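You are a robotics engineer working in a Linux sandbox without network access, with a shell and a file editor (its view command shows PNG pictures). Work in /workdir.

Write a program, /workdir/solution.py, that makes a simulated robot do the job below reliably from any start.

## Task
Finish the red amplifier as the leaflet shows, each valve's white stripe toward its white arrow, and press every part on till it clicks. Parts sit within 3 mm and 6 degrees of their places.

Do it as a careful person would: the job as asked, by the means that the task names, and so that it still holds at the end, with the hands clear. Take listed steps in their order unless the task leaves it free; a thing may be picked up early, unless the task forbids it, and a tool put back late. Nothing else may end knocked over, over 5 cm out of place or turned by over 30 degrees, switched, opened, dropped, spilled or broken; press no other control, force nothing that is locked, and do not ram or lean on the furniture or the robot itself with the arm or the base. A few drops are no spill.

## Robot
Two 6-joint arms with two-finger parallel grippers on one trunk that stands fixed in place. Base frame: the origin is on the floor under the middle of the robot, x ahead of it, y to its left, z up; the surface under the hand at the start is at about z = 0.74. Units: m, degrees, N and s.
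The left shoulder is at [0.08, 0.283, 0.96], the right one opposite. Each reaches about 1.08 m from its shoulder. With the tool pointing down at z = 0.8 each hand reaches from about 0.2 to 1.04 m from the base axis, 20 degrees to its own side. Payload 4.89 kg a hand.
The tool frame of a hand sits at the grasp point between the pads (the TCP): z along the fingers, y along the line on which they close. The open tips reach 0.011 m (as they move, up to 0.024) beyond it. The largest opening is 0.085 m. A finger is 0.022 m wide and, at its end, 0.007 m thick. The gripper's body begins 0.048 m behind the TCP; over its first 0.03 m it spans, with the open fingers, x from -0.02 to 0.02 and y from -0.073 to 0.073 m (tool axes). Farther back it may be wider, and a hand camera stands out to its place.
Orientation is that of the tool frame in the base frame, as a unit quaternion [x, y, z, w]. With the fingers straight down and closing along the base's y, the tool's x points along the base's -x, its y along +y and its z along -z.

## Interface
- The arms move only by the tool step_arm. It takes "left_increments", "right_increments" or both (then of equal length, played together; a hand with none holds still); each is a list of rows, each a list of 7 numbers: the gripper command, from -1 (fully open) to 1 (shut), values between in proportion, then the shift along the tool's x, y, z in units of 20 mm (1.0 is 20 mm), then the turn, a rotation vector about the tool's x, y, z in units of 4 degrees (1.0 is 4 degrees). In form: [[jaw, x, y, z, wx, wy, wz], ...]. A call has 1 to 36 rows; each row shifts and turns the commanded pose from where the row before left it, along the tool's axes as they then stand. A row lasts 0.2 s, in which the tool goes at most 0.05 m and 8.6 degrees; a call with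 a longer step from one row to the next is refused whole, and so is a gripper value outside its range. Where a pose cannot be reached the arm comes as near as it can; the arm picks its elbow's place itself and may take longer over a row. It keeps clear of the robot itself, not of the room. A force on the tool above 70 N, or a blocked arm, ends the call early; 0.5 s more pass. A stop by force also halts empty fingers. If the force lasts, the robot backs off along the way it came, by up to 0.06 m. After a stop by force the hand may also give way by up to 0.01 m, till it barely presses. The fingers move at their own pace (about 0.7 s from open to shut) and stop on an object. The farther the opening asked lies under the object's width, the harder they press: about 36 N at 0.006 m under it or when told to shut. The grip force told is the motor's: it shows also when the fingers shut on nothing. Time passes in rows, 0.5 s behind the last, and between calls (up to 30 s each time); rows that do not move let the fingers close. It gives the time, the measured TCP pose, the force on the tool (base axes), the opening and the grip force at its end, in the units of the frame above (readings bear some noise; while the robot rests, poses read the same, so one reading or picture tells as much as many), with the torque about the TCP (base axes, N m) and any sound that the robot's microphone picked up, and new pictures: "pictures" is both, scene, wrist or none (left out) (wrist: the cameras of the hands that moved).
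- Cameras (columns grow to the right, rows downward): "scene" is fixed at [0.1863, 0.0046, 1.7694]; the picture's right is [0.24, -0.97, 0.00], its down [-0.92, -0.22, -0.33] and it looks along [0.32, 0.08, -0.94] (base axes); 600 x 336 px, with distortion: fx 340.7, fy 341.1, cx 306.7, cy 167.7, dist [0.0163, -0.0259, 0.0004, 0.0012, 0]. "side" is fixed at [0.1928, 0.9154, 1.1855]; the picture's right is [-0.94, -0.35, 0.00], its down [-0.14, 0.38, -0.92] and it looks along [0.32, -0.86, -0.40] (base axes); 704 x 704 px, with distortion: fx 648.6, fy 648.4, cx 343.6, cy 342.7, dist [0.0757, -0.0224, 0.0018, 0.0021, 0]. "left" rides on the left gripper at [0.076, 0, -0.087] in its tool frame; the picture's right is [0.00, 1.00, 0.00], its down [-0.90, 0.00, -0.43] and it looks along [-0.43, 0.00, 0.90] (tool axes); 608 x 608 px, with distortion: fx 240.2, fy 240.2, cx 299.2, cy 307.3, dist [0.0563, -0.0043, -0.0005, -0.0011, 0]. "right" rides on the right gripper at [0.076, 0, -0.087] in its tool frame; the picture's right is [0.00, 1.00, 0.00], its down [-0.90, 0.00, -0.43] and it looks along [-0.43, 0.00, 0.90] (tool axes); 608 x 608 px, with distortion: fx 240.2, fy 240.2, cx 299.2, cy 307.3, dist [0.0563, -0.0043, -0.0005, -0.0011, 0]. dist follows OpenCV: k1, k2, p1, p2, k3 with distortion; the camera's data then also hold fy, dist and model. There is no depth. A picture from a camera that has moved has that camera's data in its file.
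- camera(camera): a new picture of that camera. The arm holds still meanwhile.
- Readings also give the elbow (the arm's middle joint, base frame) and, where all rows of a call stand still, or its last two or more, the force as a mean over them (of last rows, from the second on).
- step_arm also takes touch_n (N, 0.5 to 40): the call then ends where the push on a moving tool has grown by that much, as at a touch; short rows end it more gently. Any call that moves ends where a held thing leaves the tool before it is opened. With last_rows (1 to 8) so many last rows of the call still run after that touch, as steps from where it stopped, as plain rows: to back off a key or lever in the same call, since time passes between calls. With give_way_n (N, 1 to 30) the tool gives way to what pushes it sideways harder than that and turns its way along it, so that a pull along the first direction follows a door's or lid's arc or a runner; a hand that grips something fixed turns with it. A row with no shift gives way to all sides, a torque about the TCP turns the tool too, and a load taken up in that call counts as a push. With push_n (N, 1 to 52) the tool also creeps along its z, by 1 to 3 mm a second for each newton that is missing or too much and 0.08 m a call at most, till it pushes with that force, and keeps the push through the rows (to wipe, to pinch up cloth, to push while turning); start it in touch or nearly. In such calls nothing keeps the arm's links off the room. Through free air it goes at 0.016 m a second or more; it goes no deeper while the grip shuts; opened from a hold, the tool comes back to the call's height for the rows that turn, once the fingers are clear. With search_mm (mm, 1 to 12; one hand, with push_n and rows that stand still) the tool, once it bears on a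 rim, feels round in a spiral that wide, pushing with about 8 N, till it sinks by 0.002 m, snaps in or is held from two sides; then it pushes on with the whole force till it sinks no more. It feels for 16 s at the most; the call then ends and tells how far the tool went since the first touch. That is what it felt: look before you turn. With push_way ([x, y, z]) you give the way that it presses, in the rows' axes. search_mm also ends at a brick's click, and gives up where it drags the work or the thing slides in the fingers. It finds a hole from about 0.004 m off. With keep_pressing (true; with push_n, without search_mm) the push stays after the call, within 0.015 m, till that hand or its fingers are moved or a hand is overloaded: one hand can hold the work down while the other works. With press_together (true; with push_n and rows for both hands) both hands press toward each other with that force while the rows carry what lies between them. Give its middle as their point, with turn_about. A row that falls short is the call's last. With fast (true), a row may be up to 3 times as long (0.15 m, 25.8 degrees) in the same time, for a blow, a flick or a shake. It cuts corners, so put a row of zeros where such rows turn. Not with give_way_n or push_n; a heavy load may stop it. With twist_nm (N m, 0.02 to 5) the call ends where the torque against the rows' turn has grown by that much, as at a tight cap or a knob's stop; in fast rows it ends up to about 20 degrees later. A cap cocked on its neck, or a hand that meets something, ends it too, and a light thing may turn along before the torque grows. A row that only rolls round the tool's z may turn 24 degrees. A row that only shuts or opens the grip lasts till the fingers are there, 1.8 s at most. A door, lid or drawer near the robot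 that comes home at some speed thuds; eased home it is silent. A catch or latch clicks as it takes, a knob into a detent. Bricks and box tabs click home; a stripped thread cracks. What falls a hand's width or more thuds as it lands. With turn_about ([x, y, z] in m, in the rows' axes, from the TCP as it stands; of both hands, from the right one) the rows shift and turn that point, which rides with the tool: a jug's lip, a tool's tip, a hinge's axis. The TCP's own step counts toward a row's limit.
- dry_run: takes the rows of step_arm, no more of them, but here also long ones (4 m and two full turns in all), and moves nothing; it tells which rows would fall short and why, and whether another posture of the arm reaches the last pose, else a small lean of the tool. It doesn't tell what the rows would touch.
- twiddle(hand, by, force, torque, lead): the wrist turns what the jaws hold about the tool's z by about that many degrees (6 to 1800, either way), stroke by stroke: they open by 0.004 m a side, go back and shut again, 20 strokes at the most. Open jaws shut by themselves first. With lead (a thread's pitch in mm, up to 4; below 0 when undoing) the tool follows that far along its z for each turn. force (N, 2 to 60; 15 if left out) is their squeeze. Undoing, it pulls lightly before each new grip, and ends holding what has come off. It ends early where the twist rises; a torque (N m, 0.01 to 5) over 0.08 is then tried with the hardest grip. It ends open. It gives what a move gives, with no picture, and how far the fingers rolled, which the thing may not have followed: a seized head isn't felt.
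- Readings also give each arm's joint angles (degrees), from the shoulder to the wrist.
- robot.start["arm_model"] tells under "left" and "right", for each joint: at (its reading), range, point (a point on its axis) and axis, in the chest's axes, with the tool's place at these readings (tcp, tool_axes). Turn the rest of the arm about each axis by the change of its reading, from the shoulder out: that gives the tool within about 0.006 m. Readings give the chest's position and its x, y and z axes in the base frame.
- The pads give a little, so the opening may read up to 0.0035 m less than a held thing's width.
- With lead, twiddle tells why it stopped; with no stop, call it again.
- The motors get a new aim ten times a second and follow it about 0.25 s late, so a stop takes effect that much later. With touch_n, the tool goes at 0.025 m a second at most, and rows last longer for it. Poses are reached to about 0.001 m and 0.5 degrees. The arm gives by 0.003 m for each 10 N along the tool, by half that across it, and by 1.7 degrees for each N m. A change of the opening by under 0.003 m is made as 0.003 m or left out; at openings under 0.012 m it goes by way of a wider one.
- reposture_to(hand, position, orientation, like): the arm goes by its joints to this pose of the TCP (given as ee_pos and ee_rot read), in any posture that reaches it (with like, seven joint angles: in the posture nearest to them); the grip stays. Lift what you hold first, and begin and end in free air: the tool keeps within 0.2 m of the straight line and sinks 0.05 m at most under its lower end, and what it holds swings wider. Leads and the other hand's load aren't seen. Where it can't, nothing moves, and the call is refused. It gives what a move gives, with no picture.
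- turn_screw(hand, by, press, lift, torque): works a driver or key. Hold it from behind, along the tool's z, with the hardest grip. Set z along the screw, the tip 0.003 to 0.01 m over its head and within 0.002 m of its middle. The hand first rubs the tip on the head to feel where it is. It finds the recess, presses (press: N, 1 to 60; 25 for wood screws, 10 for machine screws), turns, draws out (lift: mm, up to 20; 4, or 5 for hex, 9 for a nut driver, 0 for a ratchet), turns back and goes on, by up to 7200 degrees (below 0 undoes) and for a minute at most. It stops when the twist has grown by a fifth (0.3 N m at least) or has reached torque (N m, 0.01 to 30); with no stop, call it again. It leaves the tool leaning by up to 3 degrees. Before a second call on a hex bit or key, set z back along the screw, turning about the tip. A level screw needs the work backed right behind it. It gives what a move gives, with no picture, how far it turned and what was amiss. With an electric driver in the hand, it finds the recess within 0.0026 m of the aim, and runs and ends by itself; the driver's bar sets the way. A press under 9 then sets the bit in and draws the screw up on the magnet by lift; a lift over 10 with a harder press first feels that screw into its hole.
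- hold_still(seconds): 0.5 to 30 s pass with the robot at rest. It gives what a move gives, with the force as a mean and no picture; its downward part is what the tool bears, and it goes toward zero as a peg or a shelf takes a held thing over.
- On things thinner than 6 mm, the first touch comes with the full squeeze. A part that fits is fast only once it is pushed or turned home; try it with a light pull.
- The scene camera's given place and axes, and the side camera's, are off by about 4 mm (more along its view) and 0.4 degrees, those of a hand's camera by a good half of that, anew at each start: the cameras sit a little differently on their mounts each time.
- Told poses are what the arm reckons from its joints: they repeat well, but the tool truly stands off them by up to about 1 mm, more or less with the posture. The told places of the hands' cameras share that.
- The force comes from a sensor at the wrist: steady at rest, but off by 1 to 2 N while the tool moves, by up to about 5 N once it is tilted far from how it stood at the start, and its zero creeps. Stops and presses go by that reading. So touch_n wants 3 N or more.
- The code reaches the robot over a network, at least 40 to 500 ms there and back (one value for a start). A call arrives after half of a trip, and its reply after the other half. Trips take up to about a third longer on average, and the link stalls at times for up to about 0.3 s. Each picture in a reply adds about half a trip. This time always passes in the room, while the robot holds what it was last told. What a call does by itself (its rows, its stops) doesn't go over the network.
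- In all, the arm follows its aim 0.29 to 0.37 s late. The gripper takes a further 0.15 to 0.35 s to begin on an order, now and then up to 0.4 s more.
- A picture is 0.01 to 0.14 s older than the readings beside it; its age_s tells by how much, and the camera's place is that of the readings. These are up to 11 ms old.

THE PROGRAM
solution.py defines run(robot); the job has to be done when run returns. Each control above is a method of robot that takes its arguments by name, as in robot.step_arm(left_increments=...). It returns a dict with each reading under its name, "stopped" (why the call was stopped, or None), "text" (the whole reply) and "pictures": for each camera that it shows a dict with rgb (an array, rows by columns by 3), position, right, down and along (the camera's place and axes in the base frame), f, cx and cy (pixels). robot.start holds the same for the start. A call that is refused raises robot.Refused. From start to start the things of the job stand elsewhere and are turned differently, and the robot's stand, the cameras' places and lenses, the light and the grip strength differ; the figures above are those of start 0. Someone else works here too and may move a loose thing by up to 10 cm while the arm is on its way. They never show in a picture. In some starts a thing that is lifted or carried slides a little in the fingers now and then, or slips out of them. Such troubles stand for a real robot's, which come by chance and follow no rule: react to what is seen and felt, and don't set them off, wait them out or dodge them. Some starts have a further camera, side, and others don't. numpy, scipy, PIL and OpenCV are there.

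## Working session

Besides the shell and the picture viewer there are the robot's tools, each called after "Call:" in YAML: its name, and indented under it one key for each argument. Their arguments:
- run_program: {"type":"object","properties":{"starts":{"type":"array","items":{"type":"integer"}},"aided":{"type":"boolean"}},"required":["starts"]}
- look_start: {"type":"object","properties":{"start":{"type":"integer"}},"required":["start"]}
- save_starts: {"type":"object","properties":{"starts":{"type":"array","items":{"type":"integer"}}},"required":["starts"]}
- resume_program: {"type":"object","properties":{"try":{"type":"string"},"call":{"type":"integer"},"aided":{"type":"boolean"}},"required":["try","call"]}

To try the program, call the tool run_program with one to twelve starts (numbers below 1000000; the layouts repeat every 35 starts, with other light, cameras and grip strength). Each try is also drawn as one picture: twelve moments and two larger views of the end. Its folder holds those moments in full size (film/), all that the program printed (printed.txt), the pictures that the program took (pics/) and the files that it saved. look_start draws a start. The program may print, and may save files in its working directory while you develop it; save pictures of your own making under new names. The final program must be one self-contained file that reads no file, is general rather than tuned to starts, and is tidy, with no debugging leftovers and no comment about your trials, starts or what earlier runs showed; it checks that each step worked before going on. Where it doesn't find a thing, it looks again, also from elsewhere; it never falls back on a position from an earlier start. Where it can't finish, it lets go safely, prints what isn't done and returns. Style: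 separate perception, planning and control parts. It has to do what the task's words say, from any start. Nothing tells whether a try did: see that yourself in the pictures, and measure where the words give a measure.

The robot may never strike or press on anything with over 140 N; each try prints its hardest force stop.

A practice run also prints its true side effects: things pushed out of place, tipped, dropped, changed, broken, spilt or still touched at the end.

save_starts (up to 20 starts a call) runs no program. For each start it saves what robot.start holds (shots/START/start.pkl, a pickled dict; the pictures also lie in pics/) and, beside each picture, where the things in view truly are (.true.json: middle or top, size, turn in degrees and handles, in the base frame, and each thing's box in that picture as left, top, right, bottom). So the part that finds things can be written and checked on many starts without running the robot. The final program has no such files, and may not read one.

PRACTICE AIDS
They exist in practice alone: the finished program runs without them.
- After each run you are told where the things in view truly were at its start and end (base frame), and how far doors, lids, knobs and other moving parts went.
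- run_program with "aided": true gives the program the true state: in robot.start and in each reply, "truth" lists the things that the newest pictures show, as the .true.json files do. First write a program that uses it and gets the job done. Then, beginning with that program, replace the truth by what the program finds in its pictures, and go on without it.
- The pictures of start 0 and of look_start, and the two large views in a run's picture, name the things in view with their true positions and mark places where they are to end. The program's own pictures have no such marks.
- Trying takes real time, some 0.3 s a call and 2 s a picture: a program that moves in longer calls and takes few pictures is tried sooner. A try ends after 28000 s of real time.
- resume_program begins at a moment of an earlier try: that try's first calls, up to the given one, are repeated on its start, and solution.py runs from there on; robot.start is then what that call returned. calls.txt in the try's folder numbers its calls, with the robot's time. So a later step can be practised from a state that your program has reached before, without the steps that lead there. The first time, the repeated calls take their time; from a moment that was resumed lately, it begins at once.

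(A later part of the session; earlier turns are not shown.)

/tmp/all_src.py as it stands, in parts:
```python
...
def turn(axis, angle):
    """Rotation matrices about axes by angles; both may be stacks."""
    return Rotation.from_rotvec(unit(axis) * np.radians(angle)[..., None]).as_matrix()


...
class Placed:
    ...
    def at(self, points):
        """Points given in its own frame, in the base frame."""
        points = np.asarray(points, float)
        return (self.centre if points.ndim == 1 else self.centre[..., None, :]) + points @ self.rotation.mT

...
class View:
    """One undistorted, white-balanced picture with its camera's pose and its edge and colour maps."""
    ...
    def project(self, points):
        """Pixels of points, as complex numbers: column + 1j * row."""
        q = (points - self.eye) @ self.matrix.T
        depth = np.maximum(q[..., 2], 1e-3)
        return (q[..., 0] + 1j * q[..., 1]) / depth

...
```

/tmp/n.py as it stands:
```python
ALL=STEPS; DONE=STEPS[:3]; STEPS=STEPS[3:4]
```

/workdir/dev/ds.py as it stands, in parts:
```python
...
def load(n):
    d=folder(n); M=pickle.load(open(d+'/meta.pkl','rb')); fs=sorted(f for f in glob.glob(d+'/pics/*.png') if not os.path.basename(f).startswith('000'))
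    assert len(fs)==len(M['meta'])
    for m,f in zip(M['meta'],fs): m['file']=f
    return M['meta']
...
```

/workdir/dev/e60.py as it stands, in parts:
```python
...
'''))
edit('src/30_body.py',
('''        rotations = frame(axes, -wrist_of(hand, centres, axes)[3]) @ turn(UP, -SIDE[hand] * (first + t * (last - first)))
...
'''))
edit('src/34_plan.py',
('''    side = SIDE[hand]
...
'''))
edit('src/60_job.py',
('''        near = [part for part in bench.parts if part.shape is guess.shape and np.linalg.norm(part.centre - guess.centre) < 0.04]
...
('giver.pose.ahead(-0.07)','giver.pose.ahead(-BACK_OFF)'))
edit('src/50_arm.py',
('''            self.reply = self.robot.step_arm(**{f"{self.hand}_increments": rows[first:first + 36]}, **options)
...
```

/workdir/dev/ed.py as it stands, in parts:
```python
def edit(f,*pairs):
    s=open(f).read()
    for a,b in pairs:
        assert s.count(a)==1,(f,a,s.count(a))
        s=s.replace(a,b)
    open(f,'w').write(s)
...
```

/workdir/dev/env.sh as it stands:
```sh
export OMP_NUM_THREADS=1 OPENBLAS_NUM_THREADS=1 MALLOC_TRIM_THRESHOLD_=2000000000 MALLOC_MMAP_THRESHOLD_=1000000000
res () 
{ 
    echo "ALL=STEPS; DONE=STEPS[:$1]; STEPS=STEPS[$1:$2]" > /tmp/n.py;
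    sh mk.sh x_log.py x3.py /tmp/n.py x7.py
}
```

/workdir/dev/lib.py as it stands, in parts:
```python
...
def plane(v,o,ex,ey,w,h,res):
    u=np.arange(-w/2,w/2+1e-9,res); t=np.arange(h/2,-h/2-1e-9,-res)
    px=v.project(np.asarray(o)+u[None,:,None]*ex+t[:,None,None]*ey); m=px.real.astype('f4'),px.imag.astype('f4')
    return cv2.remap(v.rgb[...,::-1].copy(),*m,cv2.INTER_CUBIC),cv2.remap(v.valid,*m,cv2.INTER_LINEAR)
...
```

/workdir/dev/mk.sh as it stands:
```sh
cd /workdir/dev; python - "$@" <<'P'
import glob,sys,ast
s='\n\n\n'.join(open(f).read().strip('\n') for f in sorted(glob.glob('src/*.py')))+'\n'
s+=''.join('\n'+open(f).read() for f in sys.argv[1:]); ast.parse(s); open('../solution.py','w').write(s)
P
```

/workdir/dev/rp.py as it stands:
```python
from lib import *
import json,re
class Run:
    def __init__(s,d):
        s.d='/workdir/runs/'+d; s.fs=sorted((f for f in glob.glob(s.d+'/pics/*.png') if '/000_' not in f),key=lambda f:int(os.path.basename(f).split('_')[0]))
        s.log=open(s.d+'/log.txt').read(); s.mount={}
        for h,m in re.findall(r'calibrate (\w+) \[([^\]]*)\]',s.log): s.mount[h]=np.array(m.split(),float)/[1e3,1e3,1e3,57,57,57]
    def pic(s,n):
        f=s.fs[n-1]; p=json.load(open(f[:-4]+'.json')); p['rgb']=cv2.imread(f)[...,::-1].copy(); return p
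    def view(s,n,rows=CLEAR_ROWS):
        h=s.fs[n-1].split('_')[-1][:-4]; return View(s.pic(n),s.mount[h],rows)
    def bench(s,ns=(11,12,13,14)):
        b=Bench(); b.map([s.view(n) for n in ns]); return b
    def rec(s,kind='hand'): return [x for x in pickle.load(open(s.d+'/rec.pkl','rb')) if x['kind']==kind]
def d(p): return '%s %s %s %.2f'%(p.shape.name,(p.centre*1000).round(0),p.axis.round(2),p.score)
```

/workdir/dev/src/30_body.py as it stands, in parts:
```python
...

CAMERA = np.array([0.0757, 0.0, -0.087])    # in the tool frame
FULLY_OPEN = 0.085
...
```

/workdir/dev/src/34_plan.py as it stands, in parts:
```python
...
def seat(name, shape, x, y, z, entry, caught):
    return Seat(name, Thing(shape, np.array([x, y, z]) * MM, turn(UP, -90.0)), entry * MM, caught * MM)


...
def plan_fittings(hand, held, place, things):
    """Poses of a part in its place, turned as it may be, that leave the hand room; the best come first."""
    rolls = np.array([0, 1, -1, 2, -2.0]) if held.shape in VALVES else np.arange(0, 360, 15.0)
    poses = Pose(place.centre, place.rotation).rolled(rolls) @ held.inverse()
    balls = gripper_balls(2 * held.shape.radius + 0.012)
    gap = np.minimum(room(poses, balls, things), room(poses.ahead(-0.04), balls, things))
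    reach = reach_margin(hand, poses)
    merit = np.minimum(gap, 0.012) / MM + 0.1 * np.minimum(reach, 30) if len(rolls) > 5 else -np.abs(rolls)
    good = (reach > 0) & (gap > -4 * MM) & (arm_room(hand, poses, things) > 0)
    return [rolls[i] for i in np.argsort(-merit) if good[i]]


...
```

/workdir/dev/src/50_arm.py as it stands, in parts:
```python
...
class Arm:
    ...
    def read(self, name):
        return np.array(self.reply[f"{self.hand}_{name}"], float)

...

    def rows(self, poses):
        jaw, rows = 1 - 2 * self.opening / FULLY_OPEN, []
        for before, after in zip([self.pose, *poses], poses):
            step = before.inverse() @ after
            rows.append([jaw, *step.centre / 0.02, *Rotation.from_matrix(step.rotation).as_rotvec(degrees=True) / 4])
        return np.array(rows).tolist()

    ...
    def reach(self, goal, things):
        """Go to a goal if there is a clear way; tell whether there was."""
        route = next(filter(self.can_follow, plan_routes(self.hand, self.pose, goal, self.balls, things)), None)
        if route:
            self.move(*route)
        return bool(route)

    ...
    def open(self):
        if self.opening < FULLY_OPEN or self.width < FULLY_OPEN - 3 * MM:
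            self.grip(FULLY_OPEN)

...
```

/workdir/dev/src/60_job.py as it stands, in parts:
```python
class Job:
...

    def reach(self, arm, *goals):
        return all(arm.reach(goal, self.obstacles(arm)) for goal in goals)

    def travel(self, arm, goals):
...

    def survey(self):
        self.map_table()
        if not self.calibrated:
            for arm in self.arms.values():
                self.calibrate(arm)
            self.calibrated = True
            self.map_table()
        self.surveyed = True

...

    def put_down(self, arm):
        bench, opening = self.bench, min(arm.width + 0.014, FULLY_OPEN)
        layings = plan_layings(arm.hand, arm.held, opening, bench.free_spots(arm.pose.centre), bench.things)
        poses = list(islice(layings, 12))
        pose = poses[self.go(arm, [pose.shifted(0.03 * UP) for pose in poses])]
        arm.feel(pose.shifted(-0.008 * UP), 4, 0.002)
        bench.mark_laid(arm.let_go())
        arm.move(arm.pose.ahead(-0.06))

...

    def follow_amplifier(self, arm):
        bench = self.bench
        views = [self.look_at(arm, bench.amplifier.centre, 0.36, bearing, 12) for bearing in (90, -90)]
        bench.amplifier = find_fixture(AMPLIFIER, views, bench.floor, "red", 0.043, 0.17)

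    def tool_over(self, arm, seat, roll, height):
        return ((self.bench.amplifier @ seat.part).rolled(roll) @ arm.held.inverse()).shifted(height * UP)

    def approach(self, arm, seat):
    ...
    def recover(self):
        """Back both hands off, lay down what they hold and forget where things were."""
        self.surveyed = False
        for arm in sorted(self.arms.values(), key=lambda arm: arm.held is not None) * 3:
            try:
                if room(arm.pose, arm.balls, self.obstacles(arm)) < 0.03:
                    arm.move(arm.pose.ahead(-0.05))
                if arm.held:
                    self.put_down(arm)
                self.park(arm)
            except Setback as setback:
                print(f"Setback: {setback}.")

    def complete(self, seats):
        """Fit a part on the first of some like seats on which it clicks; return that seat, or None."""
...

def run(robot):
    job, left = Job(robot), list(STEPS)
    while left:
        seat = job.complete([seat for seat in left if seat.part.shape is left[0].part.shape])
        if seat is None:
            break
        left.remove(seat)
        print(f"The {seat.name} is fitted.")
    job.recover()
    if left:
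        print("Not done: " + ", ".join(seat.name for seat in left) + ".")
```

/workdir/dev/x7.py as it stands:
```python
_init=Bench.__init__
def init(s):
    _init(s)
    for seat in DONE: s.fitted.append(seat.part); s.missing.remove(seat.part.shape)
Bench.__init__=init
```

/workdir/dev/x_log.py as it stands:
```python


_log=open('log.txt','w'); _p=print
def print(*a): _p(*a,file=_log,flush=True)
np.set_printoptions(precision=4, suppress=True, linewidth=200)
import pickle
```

```bash
cd /workdir/dev; cut -c1-200 ../runs/040_start29/log.txt; . ./env.sh; res 6 9
```

```text
  [0-15 p4 t850] map_table 1.15 1.13 0.94 1.22 wall 0.898 err [-0.8 -2.1] 0.0
  [15-26 p7 t870] calibrate left [ 0.5 -1.2 -1.3 -0.1 -0.   0. ] err [-0.2 -0.6] -0.3
  [26-37 p10 t887] calibrate right [ 0.1  1.7 -4.   0.1 -0.1 -0. ] err [-0.1 -0.6] -0.1
  [37-53 p14 t907] map_table 1.18 1.14 0.97 1.40 wall 0.893 err [-1.3 -1.6] -0.2
  [53-67 p18 t926] search short shield 0 tall shield 0.59 | tall shield 0.57 | short shield 0.34
  [67-77 p21 t950] look_closely left short shield [582.5 255.5 765. ] [ 0.  0. -1.] 0.38 err [-0.5 -0.5  0. ] tilt 180 yaw -72.0
  [77-89 p21 t973] pick left grasp w32 o48 m14.7 firm axis [-0. -0. -1.] width 32.5
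  [89-102 p25 t997] inspect left short shield [ 0.5  0.  19.6] [-0.  0.  1.] 0.51 x90 err [-0.1  0.2 -0.6] tilt 135 yaw 156.0
  [102-157 p25 t1039] hand_over right short shield [ 0.7 -0.7 29.7] [ 0. -0. -1.] 0.51
  [157-170 p29 t1065] inspect right short shield [ 0.3  0.  29.7] [ 0.01  0.   -1.  ] 0.44 x90 err [0.2 0.2 0.6] tilt 45 yaw -48.0
  [174-175 p30 t1079] check_amplifier True 0.71 err [-0.3 -0.9] -0.1
  [177-178 p31 t1083] check_amplifier True 0.71 err [-0.2 -0.8] -0.1
      feel 4 True [0.7 0.4 1.1] [0. 0. 1.]
      feel 30.0 False [0.8 0.6 7.2] [-1. -0. 17.]
      ! call 193 snap stopped in row 16 (right hand): the force on the tool changed by as much as was asked; the commanded pose now lies on the row's li
      feel 36 True [-0.2  1.  17.9] [-0. -0.  1.]
  [170-194 p31 t1112] fit True short shield
The short shield is fitted.
  [194-196 p31 t1117] recover 
SEATED 1 0,-0,0
END real 155 cpu 42 sim 1117 calls 197 pics 32
```

Call:
resume_program:
  try: "035_start20"
  call: 673
  aided: true

```text
start 20: the program ran to its end; ended at 2216 s after 416 calls; force stops 0; side effects: none; picture: runs/041_start20/film.png
truly, at the start (base frame, m): headphone amplifier middle [0.497, 0.07, 0.784], turned -104.0 degrees; short valve middle [0.507, 0.344, 0.771], turned -98.0 degrees; tall valve middle [0.628, 0.275, 0.75], turned -31.0 degrees; tall valve middle [0.366, 0.365, 0.75], turned 158.0 degrees; short valve shield middle [0.609, 0.386, 0.763], turned 126.0 degrees; tall valve shield middle [0.407, 0.256, 0.77], turned 87.0 degrees; tall valve shield middle [0.498, 0.309, 0.77], turned 33.0 degrees; volume knob middle [0.391, -0.145, 0.755], turned 95.0 degrees; tone knob middle [0.382, -0.094, 0.752], turned 99.0 degrees; jack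 adapter middle [0.569, -0.17, 0.779], turned -98.0 degrees; knob board middle [0.5, -0.16, 0.761], turned -98.0 degrees; recorder case middle [0.585, 0.66, 0.749], turned -90.0 degrees; recorder foot joint middle [0.43, 0.58, 0.762], turned -90.0 degrees; amplifier leaflet middle [0.835, 0.036, 0.873], turned -98.0 degrees; recorder head joint middle [0.43, 0.697, 0.763], turned -90.0 degrees; recorder rest middle [0.4, 0.655, 0.746], turned -90.0 degrees
truly, at the end (base frame, m): headphone amplifier middle [0.497, 0.07, 0.784], turned -104.0 degrees; short valve middle [0.503, 0.069, 0.801], turned -103.0 degrees; tall valve middle [0.519, 0.131, 0.812], turned -104.0 degrees; tall valve middle [0.488, 0.006, 0.812], turned -102.0 degrees; short valve shield middle [0.503, 0.069, 0.808], turned -120.0 degrees; tall valve shield middle [0.519, 0.131, 0.819], turned -88.0 degrees; tall valve shield middle [0.488, 0.006, 0.819], turned 92.0 degrees; volume knob middle [0.462, 0.144, 0.794], turned 77.0 degrees; tone knob middle [0.447, 0.082, 0.794], turned -59.0 degrees; jack adapter middle [0.432, 0.02, 0.782], turned -117.0 degrees; recorder foot joint middle [0.43, 0.58, 0.762], turned -90.0 degrees; recorder middle joint middle [0.367, 0.655, 0.76], turned -90.0 degrees; recorder rest middle [0.4, 0.655, 0.746], turned -90.0 degrees; recorder head joint middle [0.43, 0.697, 0.763], turned -90.0 degrees; valve board middle [0.502, 0.309, 0.747], turned -98.0 degrees; recorder case middle [0.585, 0.66, 0.749], turned -90.0 degrees
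```

```bash
cd /workdir/dev; cut -c1-200 ../runs/041_start20/log.txt
```

```text
  [0-15 p4 t1426] map_table 1.14 1.12 1.11 1.35 wall 0.993 err [-2.3  1.2] 0.5
  [15-26 p7 t1450] calibrate left [-1.4  1.2  1.8  0.  -0.1  0. ] err [-0.4  0.1] 0.3
  [26-37 p10 t1473] calibrate right [-0.7 -0.6 -1.2 -0.2  0.   0.1] err [-0.7 -0.1] 0.3
  [37-53 p14 t1496] map_table 1.21 1.08 1.13 1.40 wall 0.993 err [-0.5 -0.7] 0.3
  [53-65 p18 t1516] search volume knob 0 volume knob 0.51 | tone knob 0.45 | jack adapter 0.45
  [65-75 p21 t1543] look_closely right volume knob [ 364.6 -132.9  749. ] [0. 0. 1.] 0.55 err [-0.4  0.1  0. ] tilt 180 yaw 9.0
  [75-86 p21 t1568] pick right grasp w34 o50 m14.4 firm axis [ 0.  0. -1.] width 33.1
      holes 0.70 0.25
  [86-100 p26 t1596] inspect right volume knob [-0.2  0.  20.2] [-0. -0.  1.] 0.14 x90 err [-0.2 -0.  -0.1] tilt 135 yaw -105.0
  [100-103 p26 t1602] hand_over None None
      feel 4 True [0.3 0.7 7.5] [-0.  1.  1.]
  [103-111 p26 t1626] put_down volume knob [ 680.3 -259.3  748.5] [ 0.  0. -1.] 0.30
  [111-121 p29 t1644] look_closely right volume knob [ 680.1 -259.1  749.4] [-0.02  0.02 -1.  ] 0.59 err [ 200.1 -259.1 -200.6] tilt 135 yaw -105.0
  [121-133 p29 t1672] pick right grasp w34 o50 m14.7 firm axis [-0.02  0.02 -1.  ] width 33.5
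      holes 0.25 0.64
  [133-148 p34 t1704] inspect right volume knob [-0.6  0.  25.4] [-0.01  0.    1.  ] 0.37 x90 err [ 0.3 -0.3 -0.3] tilt 137 yaw -43.0
  [148-203 p34 t1755] hand_over left volume knob [-0.4  0.4 23.1] [-0.   -0.01 -1.  ] 0.37
      holes 0.01 0.25
  [203-217 p39 t1782] inspect left volume knob [-0.4  0.  23.6] [-0.  0. -1.] 0.16 x90 err [ 0.6 -0.2  0.3] tilt 45 yaw -32.0
  [221-222 p40 t1797] check_amplifier True 0.75 err [-0.4  0.1] 0.3
  [224-225 p41 t1803] check_amplifier True 0.63 err [-0.5  0.2] 0.3
      feel 4 True [0.2 0.  1.6] [-0. -0.  2.]
      ! call 230 snap 
      feel 30.0 False [0.6 0.2 7.2] [-4.  2. 20.]
  [217-234 p41 t1819] fit True volume knob
The volume knob is fitted.
  [234-246 p44 t1847] look_closely right tone knob [382.  -93.4 752. ] [0.99 0.17 0.  ] 0.38 err [0.  0.6 0. ] tilt 90 yaw 99.0
  [246-258 p44 t1878] pick right grasp w24 o40 m15.7 firm axis [ 0. -0. -1.] width 23.0
      holes 3.16 -0.01
  [258-273 p49 t1905] inspect right tone knob [-11.7   0.   11.6] [ 1.   -0.   -0.01] 0.12 x90 err [-0.  -0.9 -1. ] tilt 44 yaw 70.0
  [273-276 p49 t1911] hand_over None None
      feel 4 True [-0.2 -0.5  8. ] [-1.  1.  0.]
  [276-284 p49 t1937] put_down tone knob [ 679.8 -260.5  752. ] [-0.01  1.    0.  ] 0.30
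  [284-294 p52 t1961] look_closely right tone knob [ 679.8 -255.8  752. ] [0. 1. 0.] 0.54 err [-0.2  0.2  0. ] tilt 90 yaw 0.0
  [294-306 p52 t1999] pick right grasp w24 o40 m15.7 firm axis [-0.  0. -1.] width 23.0
      holes -0.02 1.37
  [306-321 p57 t2028] inspect right tone knob [-13.2   0.   15.9] [-1.    0.    0.01] 0.32 x90 err [-0.1  0.1 -0.6] tilt 135 yaw 111.0
  [321-340 p57 t2061] hand_over left tone knob [-0.3  0.3 23.3] [ 0. -0. -1.] 0.32
      holes 0.04 0.25
  [340-354 p62 t2087] inspect left tone knob [-0.1  0.  22.8] [ 0.  0. -1.] 0.18 x90 err [0.1 0.  0.1] tilt 45 yaw 170.0
  [358-359 p63 t2102] check_amplifier True 0.71 err [-0.8  0.1] 0.3
  [361-362 p64 t2108] check_amplifier True 0.64 err [-0.8 -0. ] 0.3
      feel 4 True [ 0.5 -0.2  1.4] [-0.  0.  2.]
      ! call 367 snap 
      feel 30.0 False [0.7 0.2 9.5] [-2.  3. 25.]
  [354-371 p64 t2124] fit True tone knob
The tone knob is fitted.
  [371-384 p67 t2148] look_closely right jack adapter [ 568.9 -169.9  779. ] [0. 0. 1.] 0.62 err [-0.1  0.1  0. ] tilt 0 yaw -98.0
  [384-396 p67 t2173] pick right grasp w13 o29 m14.7 firm axis [ 0.  0. -1.] width 12.9
  [399-400 p68 t2184] check_amplifier True 0.75 err [-0.7  0.1] 0.3
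  [402-403 p69 t2191] check_amplifier True 0.61 err [-0.7  0.1] 0.3
      feel 4 True [-0.1 -0.2 18.3] [-0.  1. -0.]
      ! call 408 snap 
      feel 30.0 False [1.5 0.1 9.6] [-1. -4. 22.]
  [396-412 p69 t2209] fit True jack adapter
The jack adapter is fitted.
  [412-415 p69 t2215] recover 
SEATED 3 1,-1,0 | 0,-0,0 | 0,0,0
END real 455 cpu 136 sim 2215 calls 416 pics 70
```

```bash
cd /workdir/dev; . ./env.sh; python - <<'E'
import cv2,json,pickle,numpy as np
from lib import *
best=None
for f in glob.glob('/workdir/shots/*/pics/000_side.png')+glob.glob('/workdir/runs/03[3-7]*/pics/000_side.png'):
    im=cv2.imread(f); best=best or []; best.append((cv2.Laplacian(im,cv2.CV_32F).var(),f))
print(len(best))
r=None
from rp import *
r=Run('037_start30'); b=r.bench(); L=b.leaflet
lean=turn([1,0,0],60); o=L.at(lean@np.array([0,0.154,0])-[0,0.02,0]); ex=L.rotation[:,0]; ey=L.rotation@lean[:,1]
sc=[]
for n in range(1,len(r.fs)):
    try: v=r.view(n,608)
    except Exception: continue
    pts=o+np.array([[a*ex*0.2+c*ey*0.14 for a in (-1,1)] for c in (-1,1)]).reshape(-1,3); p=v.project(pts)
    if (v.read('seen',p)>0).all() and (p.imag<340).all(): sc.append((cv2.contourArea(cv2.convexHull(np.float32([p.real,p.imag]).T)),n))
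print(sorted(sc)[-3:])
v=r.view(max(sc)[1],608); cv2.imwrite('/tmp/m.png',plane(v,o,ex,ey,0.44,0.32,0.0004)[0])
E
ls /workdir/dev/*.png /workdir/pics | head -20
```

```text
53
[]
/workdir/pics:Traceback (most recent call last):
  File "<stdin>", line 18, in <module>
ValueError: max() iterable argument is empty
ls: cannot access '/workdir/dev/*.png': No such file or directory
```

View /tmp/m.png

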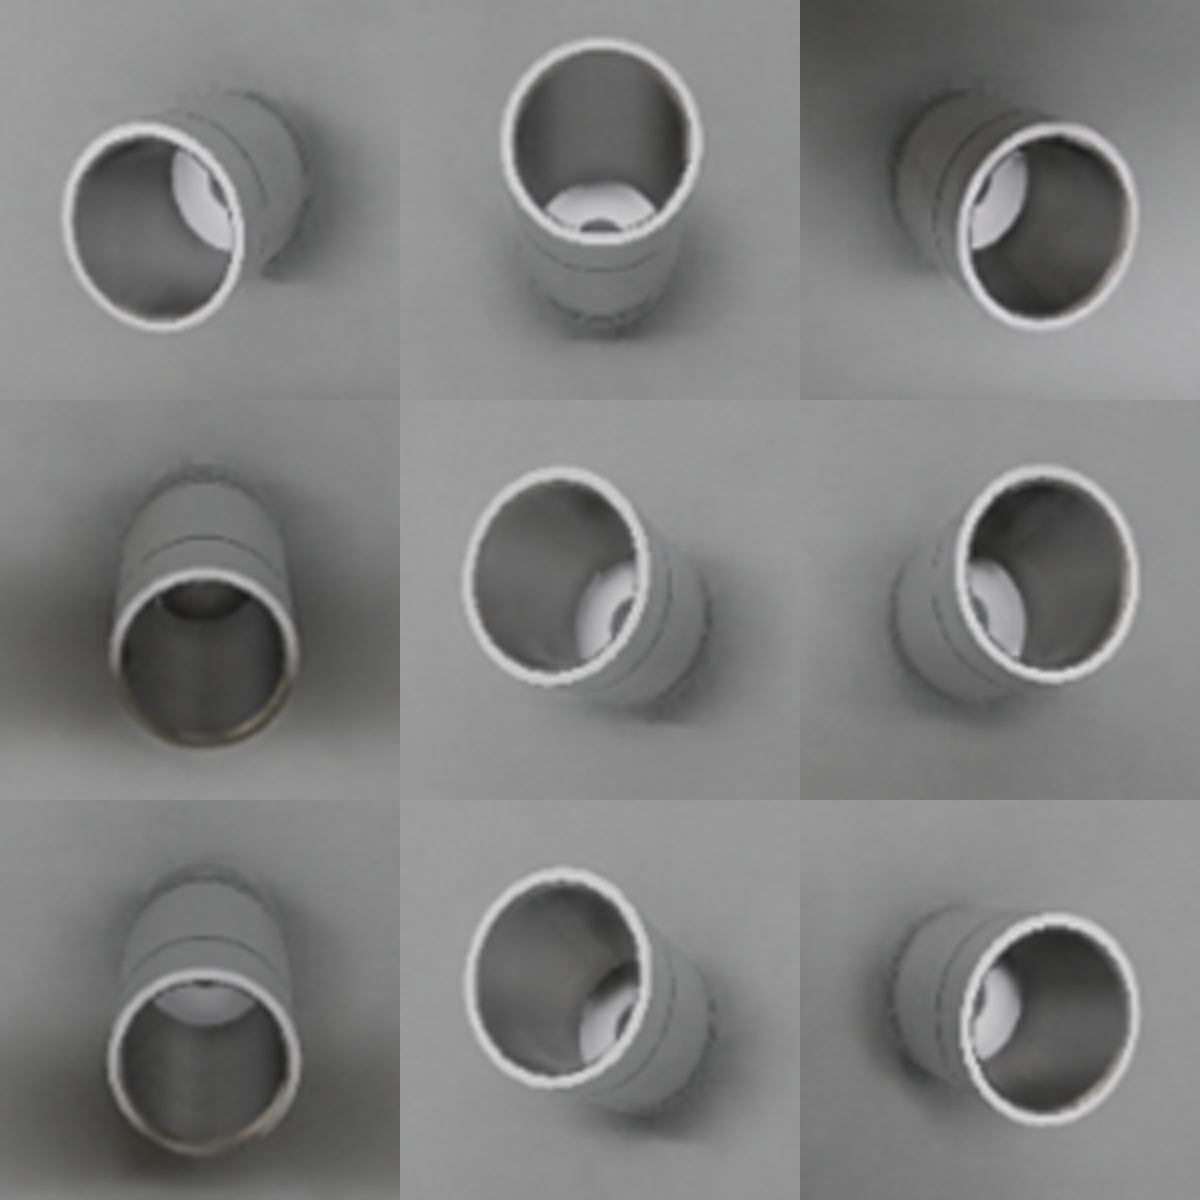

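```bash
cd /workdir/dev; . ./env.sh; python - <<'E'
from rp import *
r=Run('037_start20'); b=r.bench(); L=b.leaflet
lean=turn([1,0,0],60); o=L.at(lean@np.array([0,0.154,0])-[0,0.02,0]); ex=L.rotation[:,0]; ey=L.rotation@lean[:,1]
out=[]
for cam in ('side','scene'):
    f=r.d+'/pics/000_%s.png'%cam; p=json.load(open(f[:-4]+'.json')); p['rgb']=cv2.imread(f)[...,::-1].copy()
    v=View(p,rows=p['rgb'].shape[0]); out.append(plane(v,o,ex,ey,0.44,0.32,0.0005)[0])
cv2.imwrite('/tmp/m.png',np.hstack(out))
E
```

```text
[ WARN:0@8.262] global loadsave.cpp:1063 imwrite_ Unsupported depth image for selected encoder is fallbacked to CV_8U.
```

View /tmp/m.png

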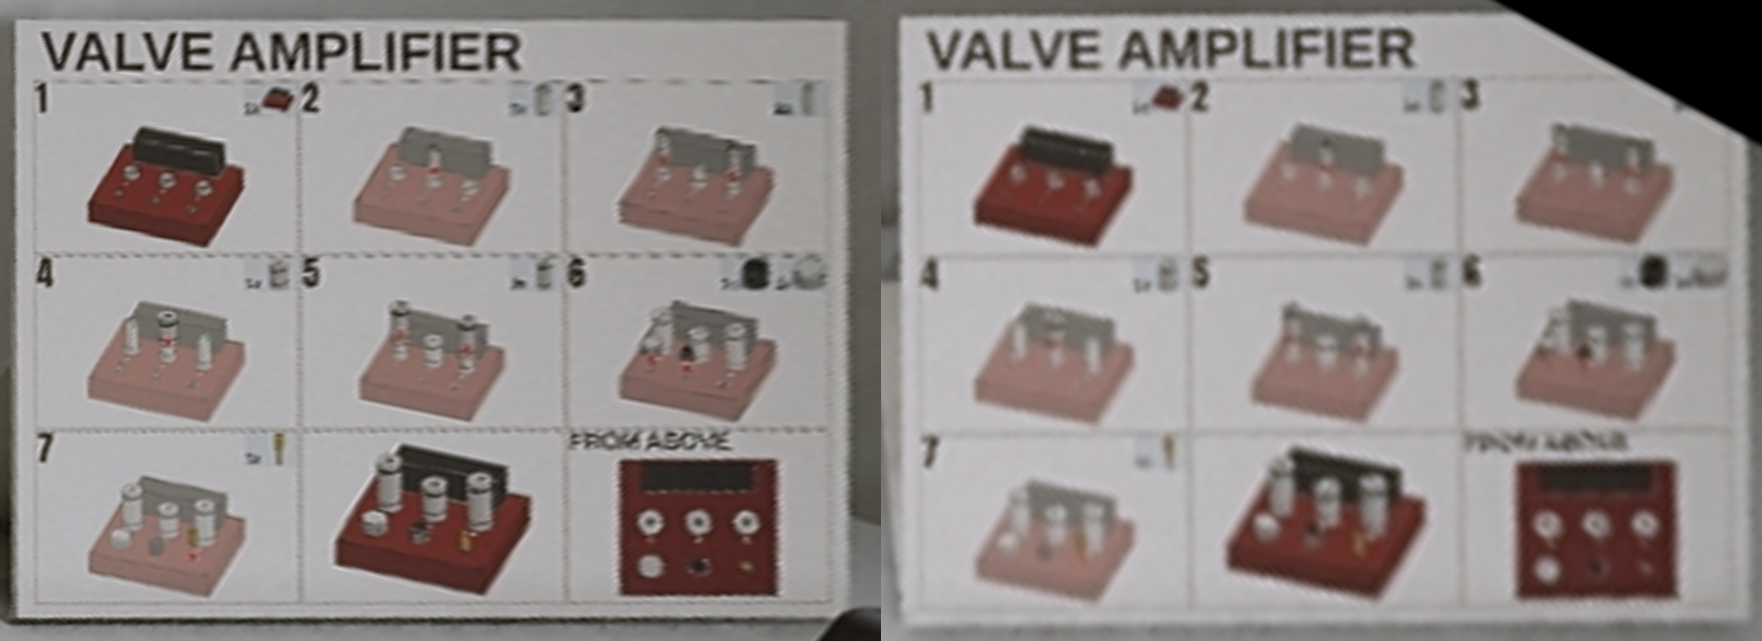

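```bash
cd /workdir/dev; . ./env.sh; python - <<'E'
from ed import *
edit('src/60_job.py',
('''            except Setback as setback:
                print(f"Setback: {setback}.")
                self.recover()
''','''            except (Setback, ValueError) as setback:    # a fit to pictures that show nothing raises ValueError
                print(f"Setback: {setback}.")
                self.recover()
'''),
('''def run(robot):
''','''def run(robot):
    """Fit the parts in the leaflet's order; stop at the first that can't be fitted."""
'''),
('''    def reach(self, arm, *goals):
''','''    def reach(self, arm, *goals):
        """Go through the goals as far as the way is clear; tell whether the arm got to the last."""
'''),
('''    def survey(self):
''','''    def survey(self):
        """Map the table; the first time, calibrate both cameras and map it again."""
'''),
('''    def put_down(self, arm):
''','''    def put_down(self, arm):
        """Set the held part down on a free spot of the table."""
'''),
('''    def follow_amplifier(self, arm):
''','''    def follow_amplifier(self, arm):
        """Find the amplifier again after it has been moved."""
'''),
('''    def tool_over(self, arm, seat, roll, height):
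''','''    def tool_over(self, arm, seat, roll, height):
        """The tool's pose that brings the held part to a height over its seat."""
'''))
edit('src/34_plan.py',('"""Poses of a part in its place, turned as it may be, that leave the hand room; the best come first."""','"""The rolls of a part in its place that are allowed and leave the hand room; the best come first."""'))
edit('src/50_arm.py',('''    def rows(self, poses):
''','''    def rows(self, poses):
        """The rows of step_arm that lead through the poses."""
'''))
edit('src/30_body.py',('''CAMERA = np.array''','''CAMERA = np.array'''))
E
sh mk.sh; awk 'length>120' ../solution.py; wc ../solution.py; grep -n "^# [A-Z]" ../solution.py; grep -n -i "start\b\|trial\|debug\|truth\|earlier\|open(" ../solution.py | grep -v "start\.\|start,\|start)" ; cat > chk.py <<'E'
import sys,glob
for d in sys.argv[1:]:
    for f in sorted(glob.glob(f'/workdir/runs/{d}*/printed.txt')):
        L=open(f).read().splitlines(); n=sum('is fitted' in l for l in L)
        print(f.split('/')[-2],n,'fitted |',' '.join(l[:110] for l in L if 'is fitted' not in l))
E
```

```text
  2089  13282 104535 ../solution.py
107:# Shapes of the things. Their figures are given in mm, in each thing's own frame.
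108:# A sample is a row: point, tangent, and the way along z that it must face to be seen (or zero).
200:# A round part is drawn as seen from its +x side.
326:# Perception
1167:# Planning
1536:# Control
1209:    """Poses along a straight line from start to goal, on which the last joint turns evenly."""
1285:    """Ways from start to goal that keep clear, as lists of waypoints: the straight one, then ever higher ones."""
1293:        legs = [glide(hand, a, b, 0.015) for a, b in zip([start] + route, route)]
1550:        self.robot, self.hand, self.reply = robot, hand, robot.start
1662:    def open(self):
1729:        arm.open()
1738:                arm.open()
1870:        viewer.open()
```

Call:
run_program:
  starts: [204,211,218,225,232,239]
  aided: false

```text
start 204: the program ran to its end; ended at 1684 s after 893 calls; force stops 0; side effects: none; picture: runs/042_start204/film.png
truly, at the start (base frame, m): headphone amplifier middle [0.478, -0.043, 0.784], turned -89.0 degrees; short valve middle [0.527, 0.112, 0.75], turned -117.0 degrees; tall valve middle [0.279, 0.271, 0.751], turned -72.0 degrees; tall valve middle [0.475, 0.19, 0.782], turned -90.0 degrees; short valve shield middle [0.525, 0.376, 0.756], turned 71.0 degrees; tall valve shield middle [0.391, 0.191, 0.77], turned -97.0 degrees; tall valve shield middle [0.342, 0.067, 0.765], turned -131.0 degrees; volume knob middle [0.392, -0.231, 0.756], turned -60.0 degrees; tone knob middle [0.298, -0.277, 0.749], turned -66.0 degrees; jack adapter middle [0.484, -0.285, 0.779], turned -81.0 degrees; amplifier leaflet middle [0.735, -0.128, 0.873], turned -82.0 degrees; recorder case middle [0.485, 0.51, 0.749], turned -90.0 degrees; knob board middle [0.415, -0.296, 0.761],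 turned -81.0 degrees; recorder foot joint middle [0.33, 0.43, 0.762], turned -90.0 degrees; valve board middle [0.405, 0.155, 0.747], turned -90.0 degrees; recorder head joint middle [0.33, 0.547, 0.763], turned -90.0 degrees
truly, at the end (base frame, m): headphone amplifier middle [0.478, -0.043, 0.784], turned -89.0 degrees; short valve middle [0.485, -0.043, 0.801], turned -89.0 degrees; tall valve middle [0.484, 0.021, 0.812], turned -89.0 degrees; tall valve middle [0.486, -0.107, 0.812], turned -88.0 degrees; short valve shield middle [0.485, -0.043, 0.808], turned -30.0 degrees; tall valve shield middle [0.484, 0.021, 0.819], turned 1.0 degrees; tall valve shield middle [0.486, -0.107, 0.819], turned 31.0 degrees; volume knob middle [0.426, 0.02, 0.794], turned -29.0 degrees; tone knob middle [0.427, -0.044, 0.794], turned 59.0 degrees; jack adapter middle [0.428, -0.108, 0.782], turned 107.0 degrees; recorder foot joint middle [0.33, 0.43, 0.762], turned -90.0 degrees; recorder head joint middle [0.33, 0.547, 0.763], turned -90.0 degrees; recorder case middle [0.485, 0.51, 0.749], turned -90.0 degrees; recorder middle joint middle [0.267, 0.505, 0.76], turned -90.0 degrees; recorder rest middle [0.3, 0.505, 0.746], turned -90.0 degrees; knob board middle [0.415, -0.296, 0.761], turned -81.0 degrees
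The short valve is fitted.
The left tall valve is fitted.
The right tall valve is fitted.
Setback: the fingers did not get round the short shield.
The short shield is fitted.
The left tall shield is fitted.
The right tall shield is fitted.
The volume knob is fitted.
The tone knob is fitted.
The jack adapter is fitted.

start 211: the program ran to its end; ended at 2213 s after 1068 calls; force stops 0; side effects: none; picture: runs/042_start211/film.png
truly, at the start (base frame, m): headphone amplifier middle [0.36, -0.032, 0.784], turned -4.0 degrees; short valve middle [0.285, 0.214, 0.75], turned -94.0 degrees; tall valve middle [0.527, 0.204, 0.75], turned 6.0 degrees; tall valve middle [0.404, 0.29, 0.75], turned 81.0 degrees; short valve shield middle [0.474, 0.289, 0.765], turned 59.0 degrees; tall valve shield middle [0.257, 0.144, 0.756], turned 167.0 degrees; tall valve shield middle [0.405, 0.242, 0.77], turned 31.0 degrees; volume knob middle [0.475, -0.202, 0.759], turned 77.0 degrees; tone knob middle [0.361, -0.328, 0.749], turned -53.0 degrees; jack adapter middle [0.489, -0.253, 0.779], turned -90.0 degrees; amplifier leaflet middle [0.706, -0.051, 0.873], turned -77.0 degrees; valve board middle [0.405, 0.205, 0.747], turned -90.0 degrees; knob board middle [0.419, -0.254, 0.761], turned -90.0 degrees; recorder foot joint middle [0.33, 0.48, 0.762], turned -90.0 degrees; recorder case middle [0.485, 0.56, 0.749], turned -90.0 degrees
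truly, at the end (base frame, m): headphone amplifier middle [0.36, -0.033, 0.784], turned -4.0 degrees; short valve middle [0.36, -0.026, 0.801], turned -4.0 degrees; tall valve middle [0.296, -0.021, 0.812], turned -4.0 degrees; tall valve middle [0.424, -0.03, 0.812], turned -5.0 degrees; short valve shield middle [0.36, -0.026, 0.808], turned 56.0 degrees; tall valve shield middle [0.296, -0.021, 0.819], turned -34.0 degrees; tall valve shield middle [0.424, -0.03, 0.819], turned 56.0 degrees; volume knob middle [0.292, -0.079, 0.794], turned 56.0 degrees; tone knob middle [0.356, -0.083, 0.794], turned 178.0 degrees; jack adapter middle [0.42, -0.088, 0.782], turned 5.0 degrees; recorder foot joint middle [0.33, 0.48, 0.762], turned -90.0 degrees; recorder head joint middle [0.33, 0.597, 0.763], turned -90.0 degrees; recorder case middle [0.485, 0.56, 0.749], turned -90.0 degrees; recorder middle joint middle [0.267, 0.555, 0.76], turned -90.0 degrees; recorder rest middle [0.3, 0.555, 0.746], turned -90.0 degrees; knob board middle [0.419, -0.254, 0.761], turned -90.0 degrees
The short valve is fitted.
The left tall valve is fitted.
The right tall valve is fitted.
The short shield is fitted.
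The left tall shield is fitted.
Setback: the tall shield slipped out of the left hand.
The right tall shield is fitted.
The volume knob is fitted.
The tone knob is fitted.
The jack adapter is fitted.

start 218: the program ran to its end; ended at 1794 s after 892 calls; force stops 1, the hardest at 70 N; side effects: none; picture: runs/042_start218/film.png
truly, at the start (base frame, m): headphone amplifier middle [0.388, -0.002, 0.784], turned 91.0 degrees; short valve middle [0.29, 0.239, 0.75], turned -10.0 degrees; tall valve middle [0.402, 0.17, 0.782], turned 1.0 degrees; tall valve middle [0.296, 0.285, 0.75], turned 70.0 degrees; short valve shield middle [0.389, 0.266, 0.77], turned -169.0 degrees; tall valve shield middle [0.398, 0.32, 0.77], turned -85.0 degrees; tall valve shield middle [0.483, 0.193, 0.77], turned -107.0 degrees; volume knob middle [0.361, -0.152, 0.759], turned 175.0 degrees; tone knob middle [0.387, -0.292, 0.752], turned 174.0 degrees; jack adapter middle [0.405, -0.206, 0.779], turned -93.0 degrees; amplifier leaflet middle [0.739, 0.017, 0.873], turned -86.0 degrees; recorder case middle [0.485, 0.61, 0.749], turned -90.0 degrees; valve board middle [0.435, 0.241, 0.747], turned 1.0 degrees; recorder foot joint middle [0.33, 0.53, 0.762], turned -90.0 degrees; knob board middle [0.335, -0.202, 0.761], turned -93.0 degrees; recorder head joint middle [0.33, 0.647, 0.763], turned -90.0 degrees
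truly, at the end (base frame, m): headphone amplifier middle [0.388, -0.002, 0.784], turned 91.0 degrees; short valve middle [0.381, -0.002, 0.801], turned 93.0 degrees; tall valve middle [0.38, 0.062, 0.812], turned 92.0 degrees; tall valve middle [0.382, -0.066, 0.811], turned 88.0 degrees; short valve shield middle [0.381, -0.002, 0.808], turned -59.0 degrees; tall valve shield middle [0.382, -0.066, 0.819], turned -120.0 degrees; tall valve shield middle [0.38, 0.062, 0.819], turned -134.0 degrees; volume knob middle [0.44, -0.065, 0.794], turned 151.0 degrees; tone knob middle [0.439, -0.001, 0.794], turned -45.0 degrees; jack adapter middle [0.438, 0.063, 0.782], turned 172.0 degrees; recorder foot joint middle [0.33, 0.53, 0.762], turned -90.0 degrees; recorder case middle [0.485, 0.61, 0.749], turned -90.0 degrees; recorder head joint middle [0.33, 0.647, 0.763], turned -90.0 degrees; recorder middle joint middle [0.267, 0.605, 0.76], turned -90.0 degrees; recorder rest middle [0.3, 0.605, 0.746], turned -90.0 degrees; valve board middle [0.435, 0.241, 0.747], turned 1.0 degrees
The short valve is fitted.
The right tall valve is fitted.
The left tall valve is fitted.
The short shield is fitted.
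The right tall shield is fitted.
The left tall shield is fitted.
The volume knob is fitted.
The tone knob is fitted.
The jack adapter is fitted.

start 225: the program ran to its end; ended at 1895 s after 967 calls; force stops 0; side effects: none; picture: runs/042_start225/film.png
truly, at the start (base frame, m): headphone amplifier middle [0.632, -0.04, 0.784], turned -104.0 degrees; short valve middle [0.49, 0.12, 0.75], turned 175.0 degrees; tall valve middle [0.428, 0.193, 0.75], turned 176.0 degrees; tall valve middle [0.683, 0.246, 0.75], turned -103.0 degrees; short valve shield middle [0.544, 0.14, 0.77], turned 79.0 degrees; tall valve shield middle [0.549, 0.2, 0.77], turned -63.0 degrees; tall valve shield middle [0.57, 0.307, 0.756], turned 119.0 degrees; volume knob middle [0.541, -0.2, 0.759], turned -11.0 degrees; tone knob middle [0.458, -0.328, 0.749], turned 54.0 degrees; jack adapter middle [0.625, -0.255, 0.779], turned -90.0 degrees; knob board middle [0.555, -0.255, 0.761], turned -90.0 degrees; amplifier leaflet middle [0.879, -0.112, 0.873], turned -85.0 degrees; recorder foot joint middle [0.48, 0.48, 0.762], turned -90.0 degrees; valve board middle [0.555, 0.205, 0.747], turned -90.0 degrees; recorder case middle [0.635, 0.56, 0.749], turned -90.0 degrees; recorder head joint middle [0.48, 0.597, 0.763], turned -90.0 degrees
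truly, at the end (base frame, m): headphone amplifier middle [0.632, -0.04, 0.784], turned -104.0 degrees; short valve middle [0.639, -0.041, 0.801], turned -103.0 degrees; tall valve middle [0.623, -0.103, 0.812], turned -105.0 degrees; tall valve middle [0.655, 0.021, 0.812], turned -103.0 degrees; short valve shield middle [0.639, -0.041, 0.808], turned 136.0 degrees; tall valve shield middle [0.655, 0.021, 0.819], turned -180.0 degrees; tall valve shield middle [0.623, -0.103, 0.819], turned -73.0 degrees; volume knob middle [0.598, 0.035, 0.794], turned -121.0 degrees; tone knob middle [0.583, -0.027, 0.794], turned -97.0 degrees; jack adapter middle [0.567, -0.089, 0.782], turned 149.0 degrees; recorder foot joint middle [0.48, 0.48, 0.762], turned -90.0 degrees; recorder middle joint middle [0.417, 0.555, 0.76], turned -90.0 degrees; recorder head joint middle [0.48, 0.597, 0.763], turned -90.0 degrees; recorder rest middle [0.45, 0.555, 0.746], turned -90.0 degrees; recorder case middle [0.635, 0.56, 0.749], turned -90.0 degrees; knob board middle [0.555, -0.255, 0.761], turned -90.0 degrees
The short valve is fitted.
The left tall valve is fitted.
Setback: the fingers did not get round the tall valve.
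The right tall valve is fitted.
The short shield is fitted.
The right tall shield is fitted.
The left tall shield is fitted.
The volume knob is fitted.
The tone knob is fitted.
The jack adapter is fitted.

start 232: the program ran to its end; ended at 1560 s after 886 calls; force stops 0; side effects: none; picture: runs/042_start232/film.png
truly, at the start (base frame, m): headphone amplifier middle [0.37, -0.142, 0.784], turned -178.0 degrees; short valve middle [0.416, 0.017, 0.75], turned 149.0 degrees; tall valve middle [0.385, 0.14, 0.782], turned -90.0 degrees; tall valve middle [0.48, 0.194, 0.75], turned 81.0 degrees; short valve shield middle [0.368, 0.223, 0.756], turned 92.0 degrees; tall valve shield middle [0.462, 0.054, 0.77], turned 107.0 degrees; tall valve shield middle [0.513, -0.096, 0.756], turned -112.0 degrees; volume knob middle [0.551, -0.415, 0.759], turned 95.0 degrees; tone knob middle [0.406, -0.35, 0.759], turned -151.0 degrees; jack adapter middle [0.567, -0.362, 0.779], turned -91.0 degrees; amplifier leaflet middle [0.77, -0.213, 0.873], turned -106.0 degrees; knob board middle [0.497, -0.361, 0.761], turned -91.0 degrees; valve board middle [0.455, 0.105, 0.747], turned -90.0 degrees; recorder case middle [0.535, 0.46, 0.749], turned -90.0 degrees; recorder foot joint middle [0.379, 0.38, 0.762], turned -90.0 degrees; recorder head joint middle [0.379, 0.497, 0.763], turned -90.0 degrees
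truly, at the end (base frame, m): headphone amplifier middle [0.37, -0.142, 0.784], turned -178.0 degrees; short valve middle [0.37, -0.149, 0.801], turned -179.0 degrees; tall valve middle [0.434, -0.147, 0.812], turned -179.0 degrees; tall valve middle [0.306, -0.151, 0.812], turned -177.0 degrees; short valve shield middle [0.37, -0.149, 0.808], turned 11.0 degrees; tall valve shield middle [0.434, -0.147, 0.819], turned -88.0 degrees; tall valve shield middle [0.306, -0.151, 0.819], turned -119.0 degrees; volume knob middle [0.432, -0.089, 0.794], turned 2.0 degrees; tone knob middle [0.368, -0.091, 0.794], turned -164.0 degrees; jack adapter middle [0.305, -0.093, 0.782], turned 12.0 degrees; recorder head joint middle [0.379, 0.497, 0.763], turned -90.0 degrees; recorder foot joint middle [0.379, 0.38, 0.762], turned -90.0 degrees; recorder middle joint middle [0.317, 0.455, 0.76], turned -90.0 degrees; recorder rest middle [0.35, 0.455, 0.746], turned -90.0 degrees; recorder case middle [0.535, 0.46, 0.749], turned -90.0 degrees; knob board middle [0.497, -0.361, 0.761], turned -91.0 degrees
The short valve is fitted.
The left tall valve is fitted.
The right tall valve is fitted.
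The short shield is fitted.
The right tall shield is fitted.
The left tall shield is fitted.
The volume knob is fitted.
The tone knob is fitted.
The jack adapter is fitted.

start 239: the program ran to its end; ended at 1680 s after 847 calls; force stops 0; side effects: none; picture: runs/042_start239/film.png
truly, at the start (base frame, m): headphone amplifier middle [0.478, -0.043, 0.784], turned -89.0 degrees; short valve middle [0.527, 0.112, 0.75], turned -117.0 degrees; tall valve middle [0.279, 0.271, 0.751], turned -72.0 degrees; tall valve middle [0.475, 0.19, 0.782], turned -90.0 degrees; short valve shield middle [0.525, 0.376, 0.756], turned 71.0 degrees; tall valve shield middle [0.391, 0.191, 0.77], turned -97.0 degrees; tall valve shield middle [0.342, 0.067, 0.765], turned -131.0 degrees; volume knob middle [0.392, -0.231, 0.756], turned -60.0 degrees; tone knob middle [0.298, -0.277, 0.749], turned -66.0 degrees; jack adapter middle [0.484, -0.285, 0.779], turned -81.0 degrees; amplifier leaflet middle [0.735, -0.128, 0.873], turned -82.0 degrees; recorder case middle [0.485, 0.51, 0.749], turned -90.0 degrees; knob board middle [0.415, -0.296, 0.761], turned -81.0 degrees
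truly, at the end (base frame, m): headphone amplifier middle [0.478, -0.043, 0.784], turned -89.0 degrees; short valve middle [0.485, -0.043, 0.801], turned -91.0 degrees; tall valve middle [0.486, -0.107, 0.812], turned -89.0 degrees; tall valve middle [0.484, 0.021, 0.812], turned -87.0 degrees; short valve shield middle [0.485, -0.043, 0.808], turned 62.0 degrees; tall valve shield middle [0.484, 0.021, 0.819], turned 151.0 degrees; tall valve shield middle [0.486, -0.107, 0.819], turned 60.0 degrees; volume knob middle [0.426, 0.02, 0.794], turned -119.0 degrees; tone knob middle [0.427, -0.044, 0.794], turned 30.0 degrees; jack adapter middle [0.428, -0.108, 0.782], turned -10.0 degrees; recorder foot joint middle [0.33, 0.43, 0.762], turned -90.0 degrees; recorder head joint middle [0.33, 0.547, 0.763], turned -90.0 degrees; recorder case middle [0.485, 0.51, 0.749], turned -90.0 degrees; recorder middle joint middle [0.267, 0.505, 0.76], turned -90.0 degrees; recorder rest middle [0.3, 0.505, 0.746], turned -90.0 degrees; knob board middle [0.415, -0.296, 0.761], turned -81.0 degrees
The short valve is fitted.
The left tall valve is fitted.
The right tall valve is fitted.
The short shield is fitted.
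The left tall shield is fitted.
The right tall shield is fitted.
The volume knob is fitted.
The tone knob is fitted.
The jack adapter is fitted.
```

```bash
cd /workdir/dev; python chk.py 042_
```

```text
042_start204 9 fitted | Setback: the fingers did not get round the short shield.
042_start211 9 fitted | Setback: the tall shield slipped out of the left hand.
042_start218 9 fitted | 
042_start225 9 fitted | Setback: the fingers did not get round the tall valve.
042_start232 9 fitted | 
042_start239 9 fitted | 
```

```bash
cd /workdir/runs/042_start218; ls; head -3 calls.txt; awk 'NF>4' calls.txt | head; ls pics | grep png | sed 's/.png//' | tr '\n' ' '
```

```text
calls.txt
film
film.png
pics
printed.txt
solution.py
1 0.3 s dry_run
2 3.2 s step_arm
3 3.6 s dry_run
000_left 000_right 000_scene 000_side 006_left 009_left 016_right 019_right 026_left 030_left 033_left 040_right 044_right 048_right 054_left 058_left 064_right 068_right 074_left 078_left 082_left 085_left 090_left 094_left 097_left 124_left 127_left 131_left 153_right 155_right 157_right 160_right 187_left 189_left 191_left 193_left 199_right 202_right 214_right 217_right 238_left 242_left 246_left 268_right 270_right 272_right 274_right 281_right 283_right 285_right 287_right 302_left 305_left 316_left 320_left 338_left 341_left 344_left 365_right 367_right 369_right 371_right 398_left 400_left 402_left 404_left 410_right 413_right 424_right 427_right 446_left 449_left 453_left 474_right 476_right 478_right 480_right 507_left 509_left 511_left 513_left 518_right 522_right 537_left 540_left 544_left 564_right 567_right 569_right 571_right 597_left 599_left 601_left 604_left 609_right 612_right 639_left 641_left 643_left 645_left 650_right 653_right 670_left 673_left 676_left 697_right 699_right 701_right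 703_right 729_left 732_left 734_left 736_left 741_right 744_right 758_right 761_right 764_right 767_right 771_right 774_right 777_right 795_left 797_left 799_left 801_left 802_right 807_right 811_right 825_right 828_right 831_right 851_left 853_left 855_left 857_left 858_right 884_right 886_right 888_right 890_right 891_left 896_left 900_left 914_right 917_right 921_right 937_right 940_right 
```

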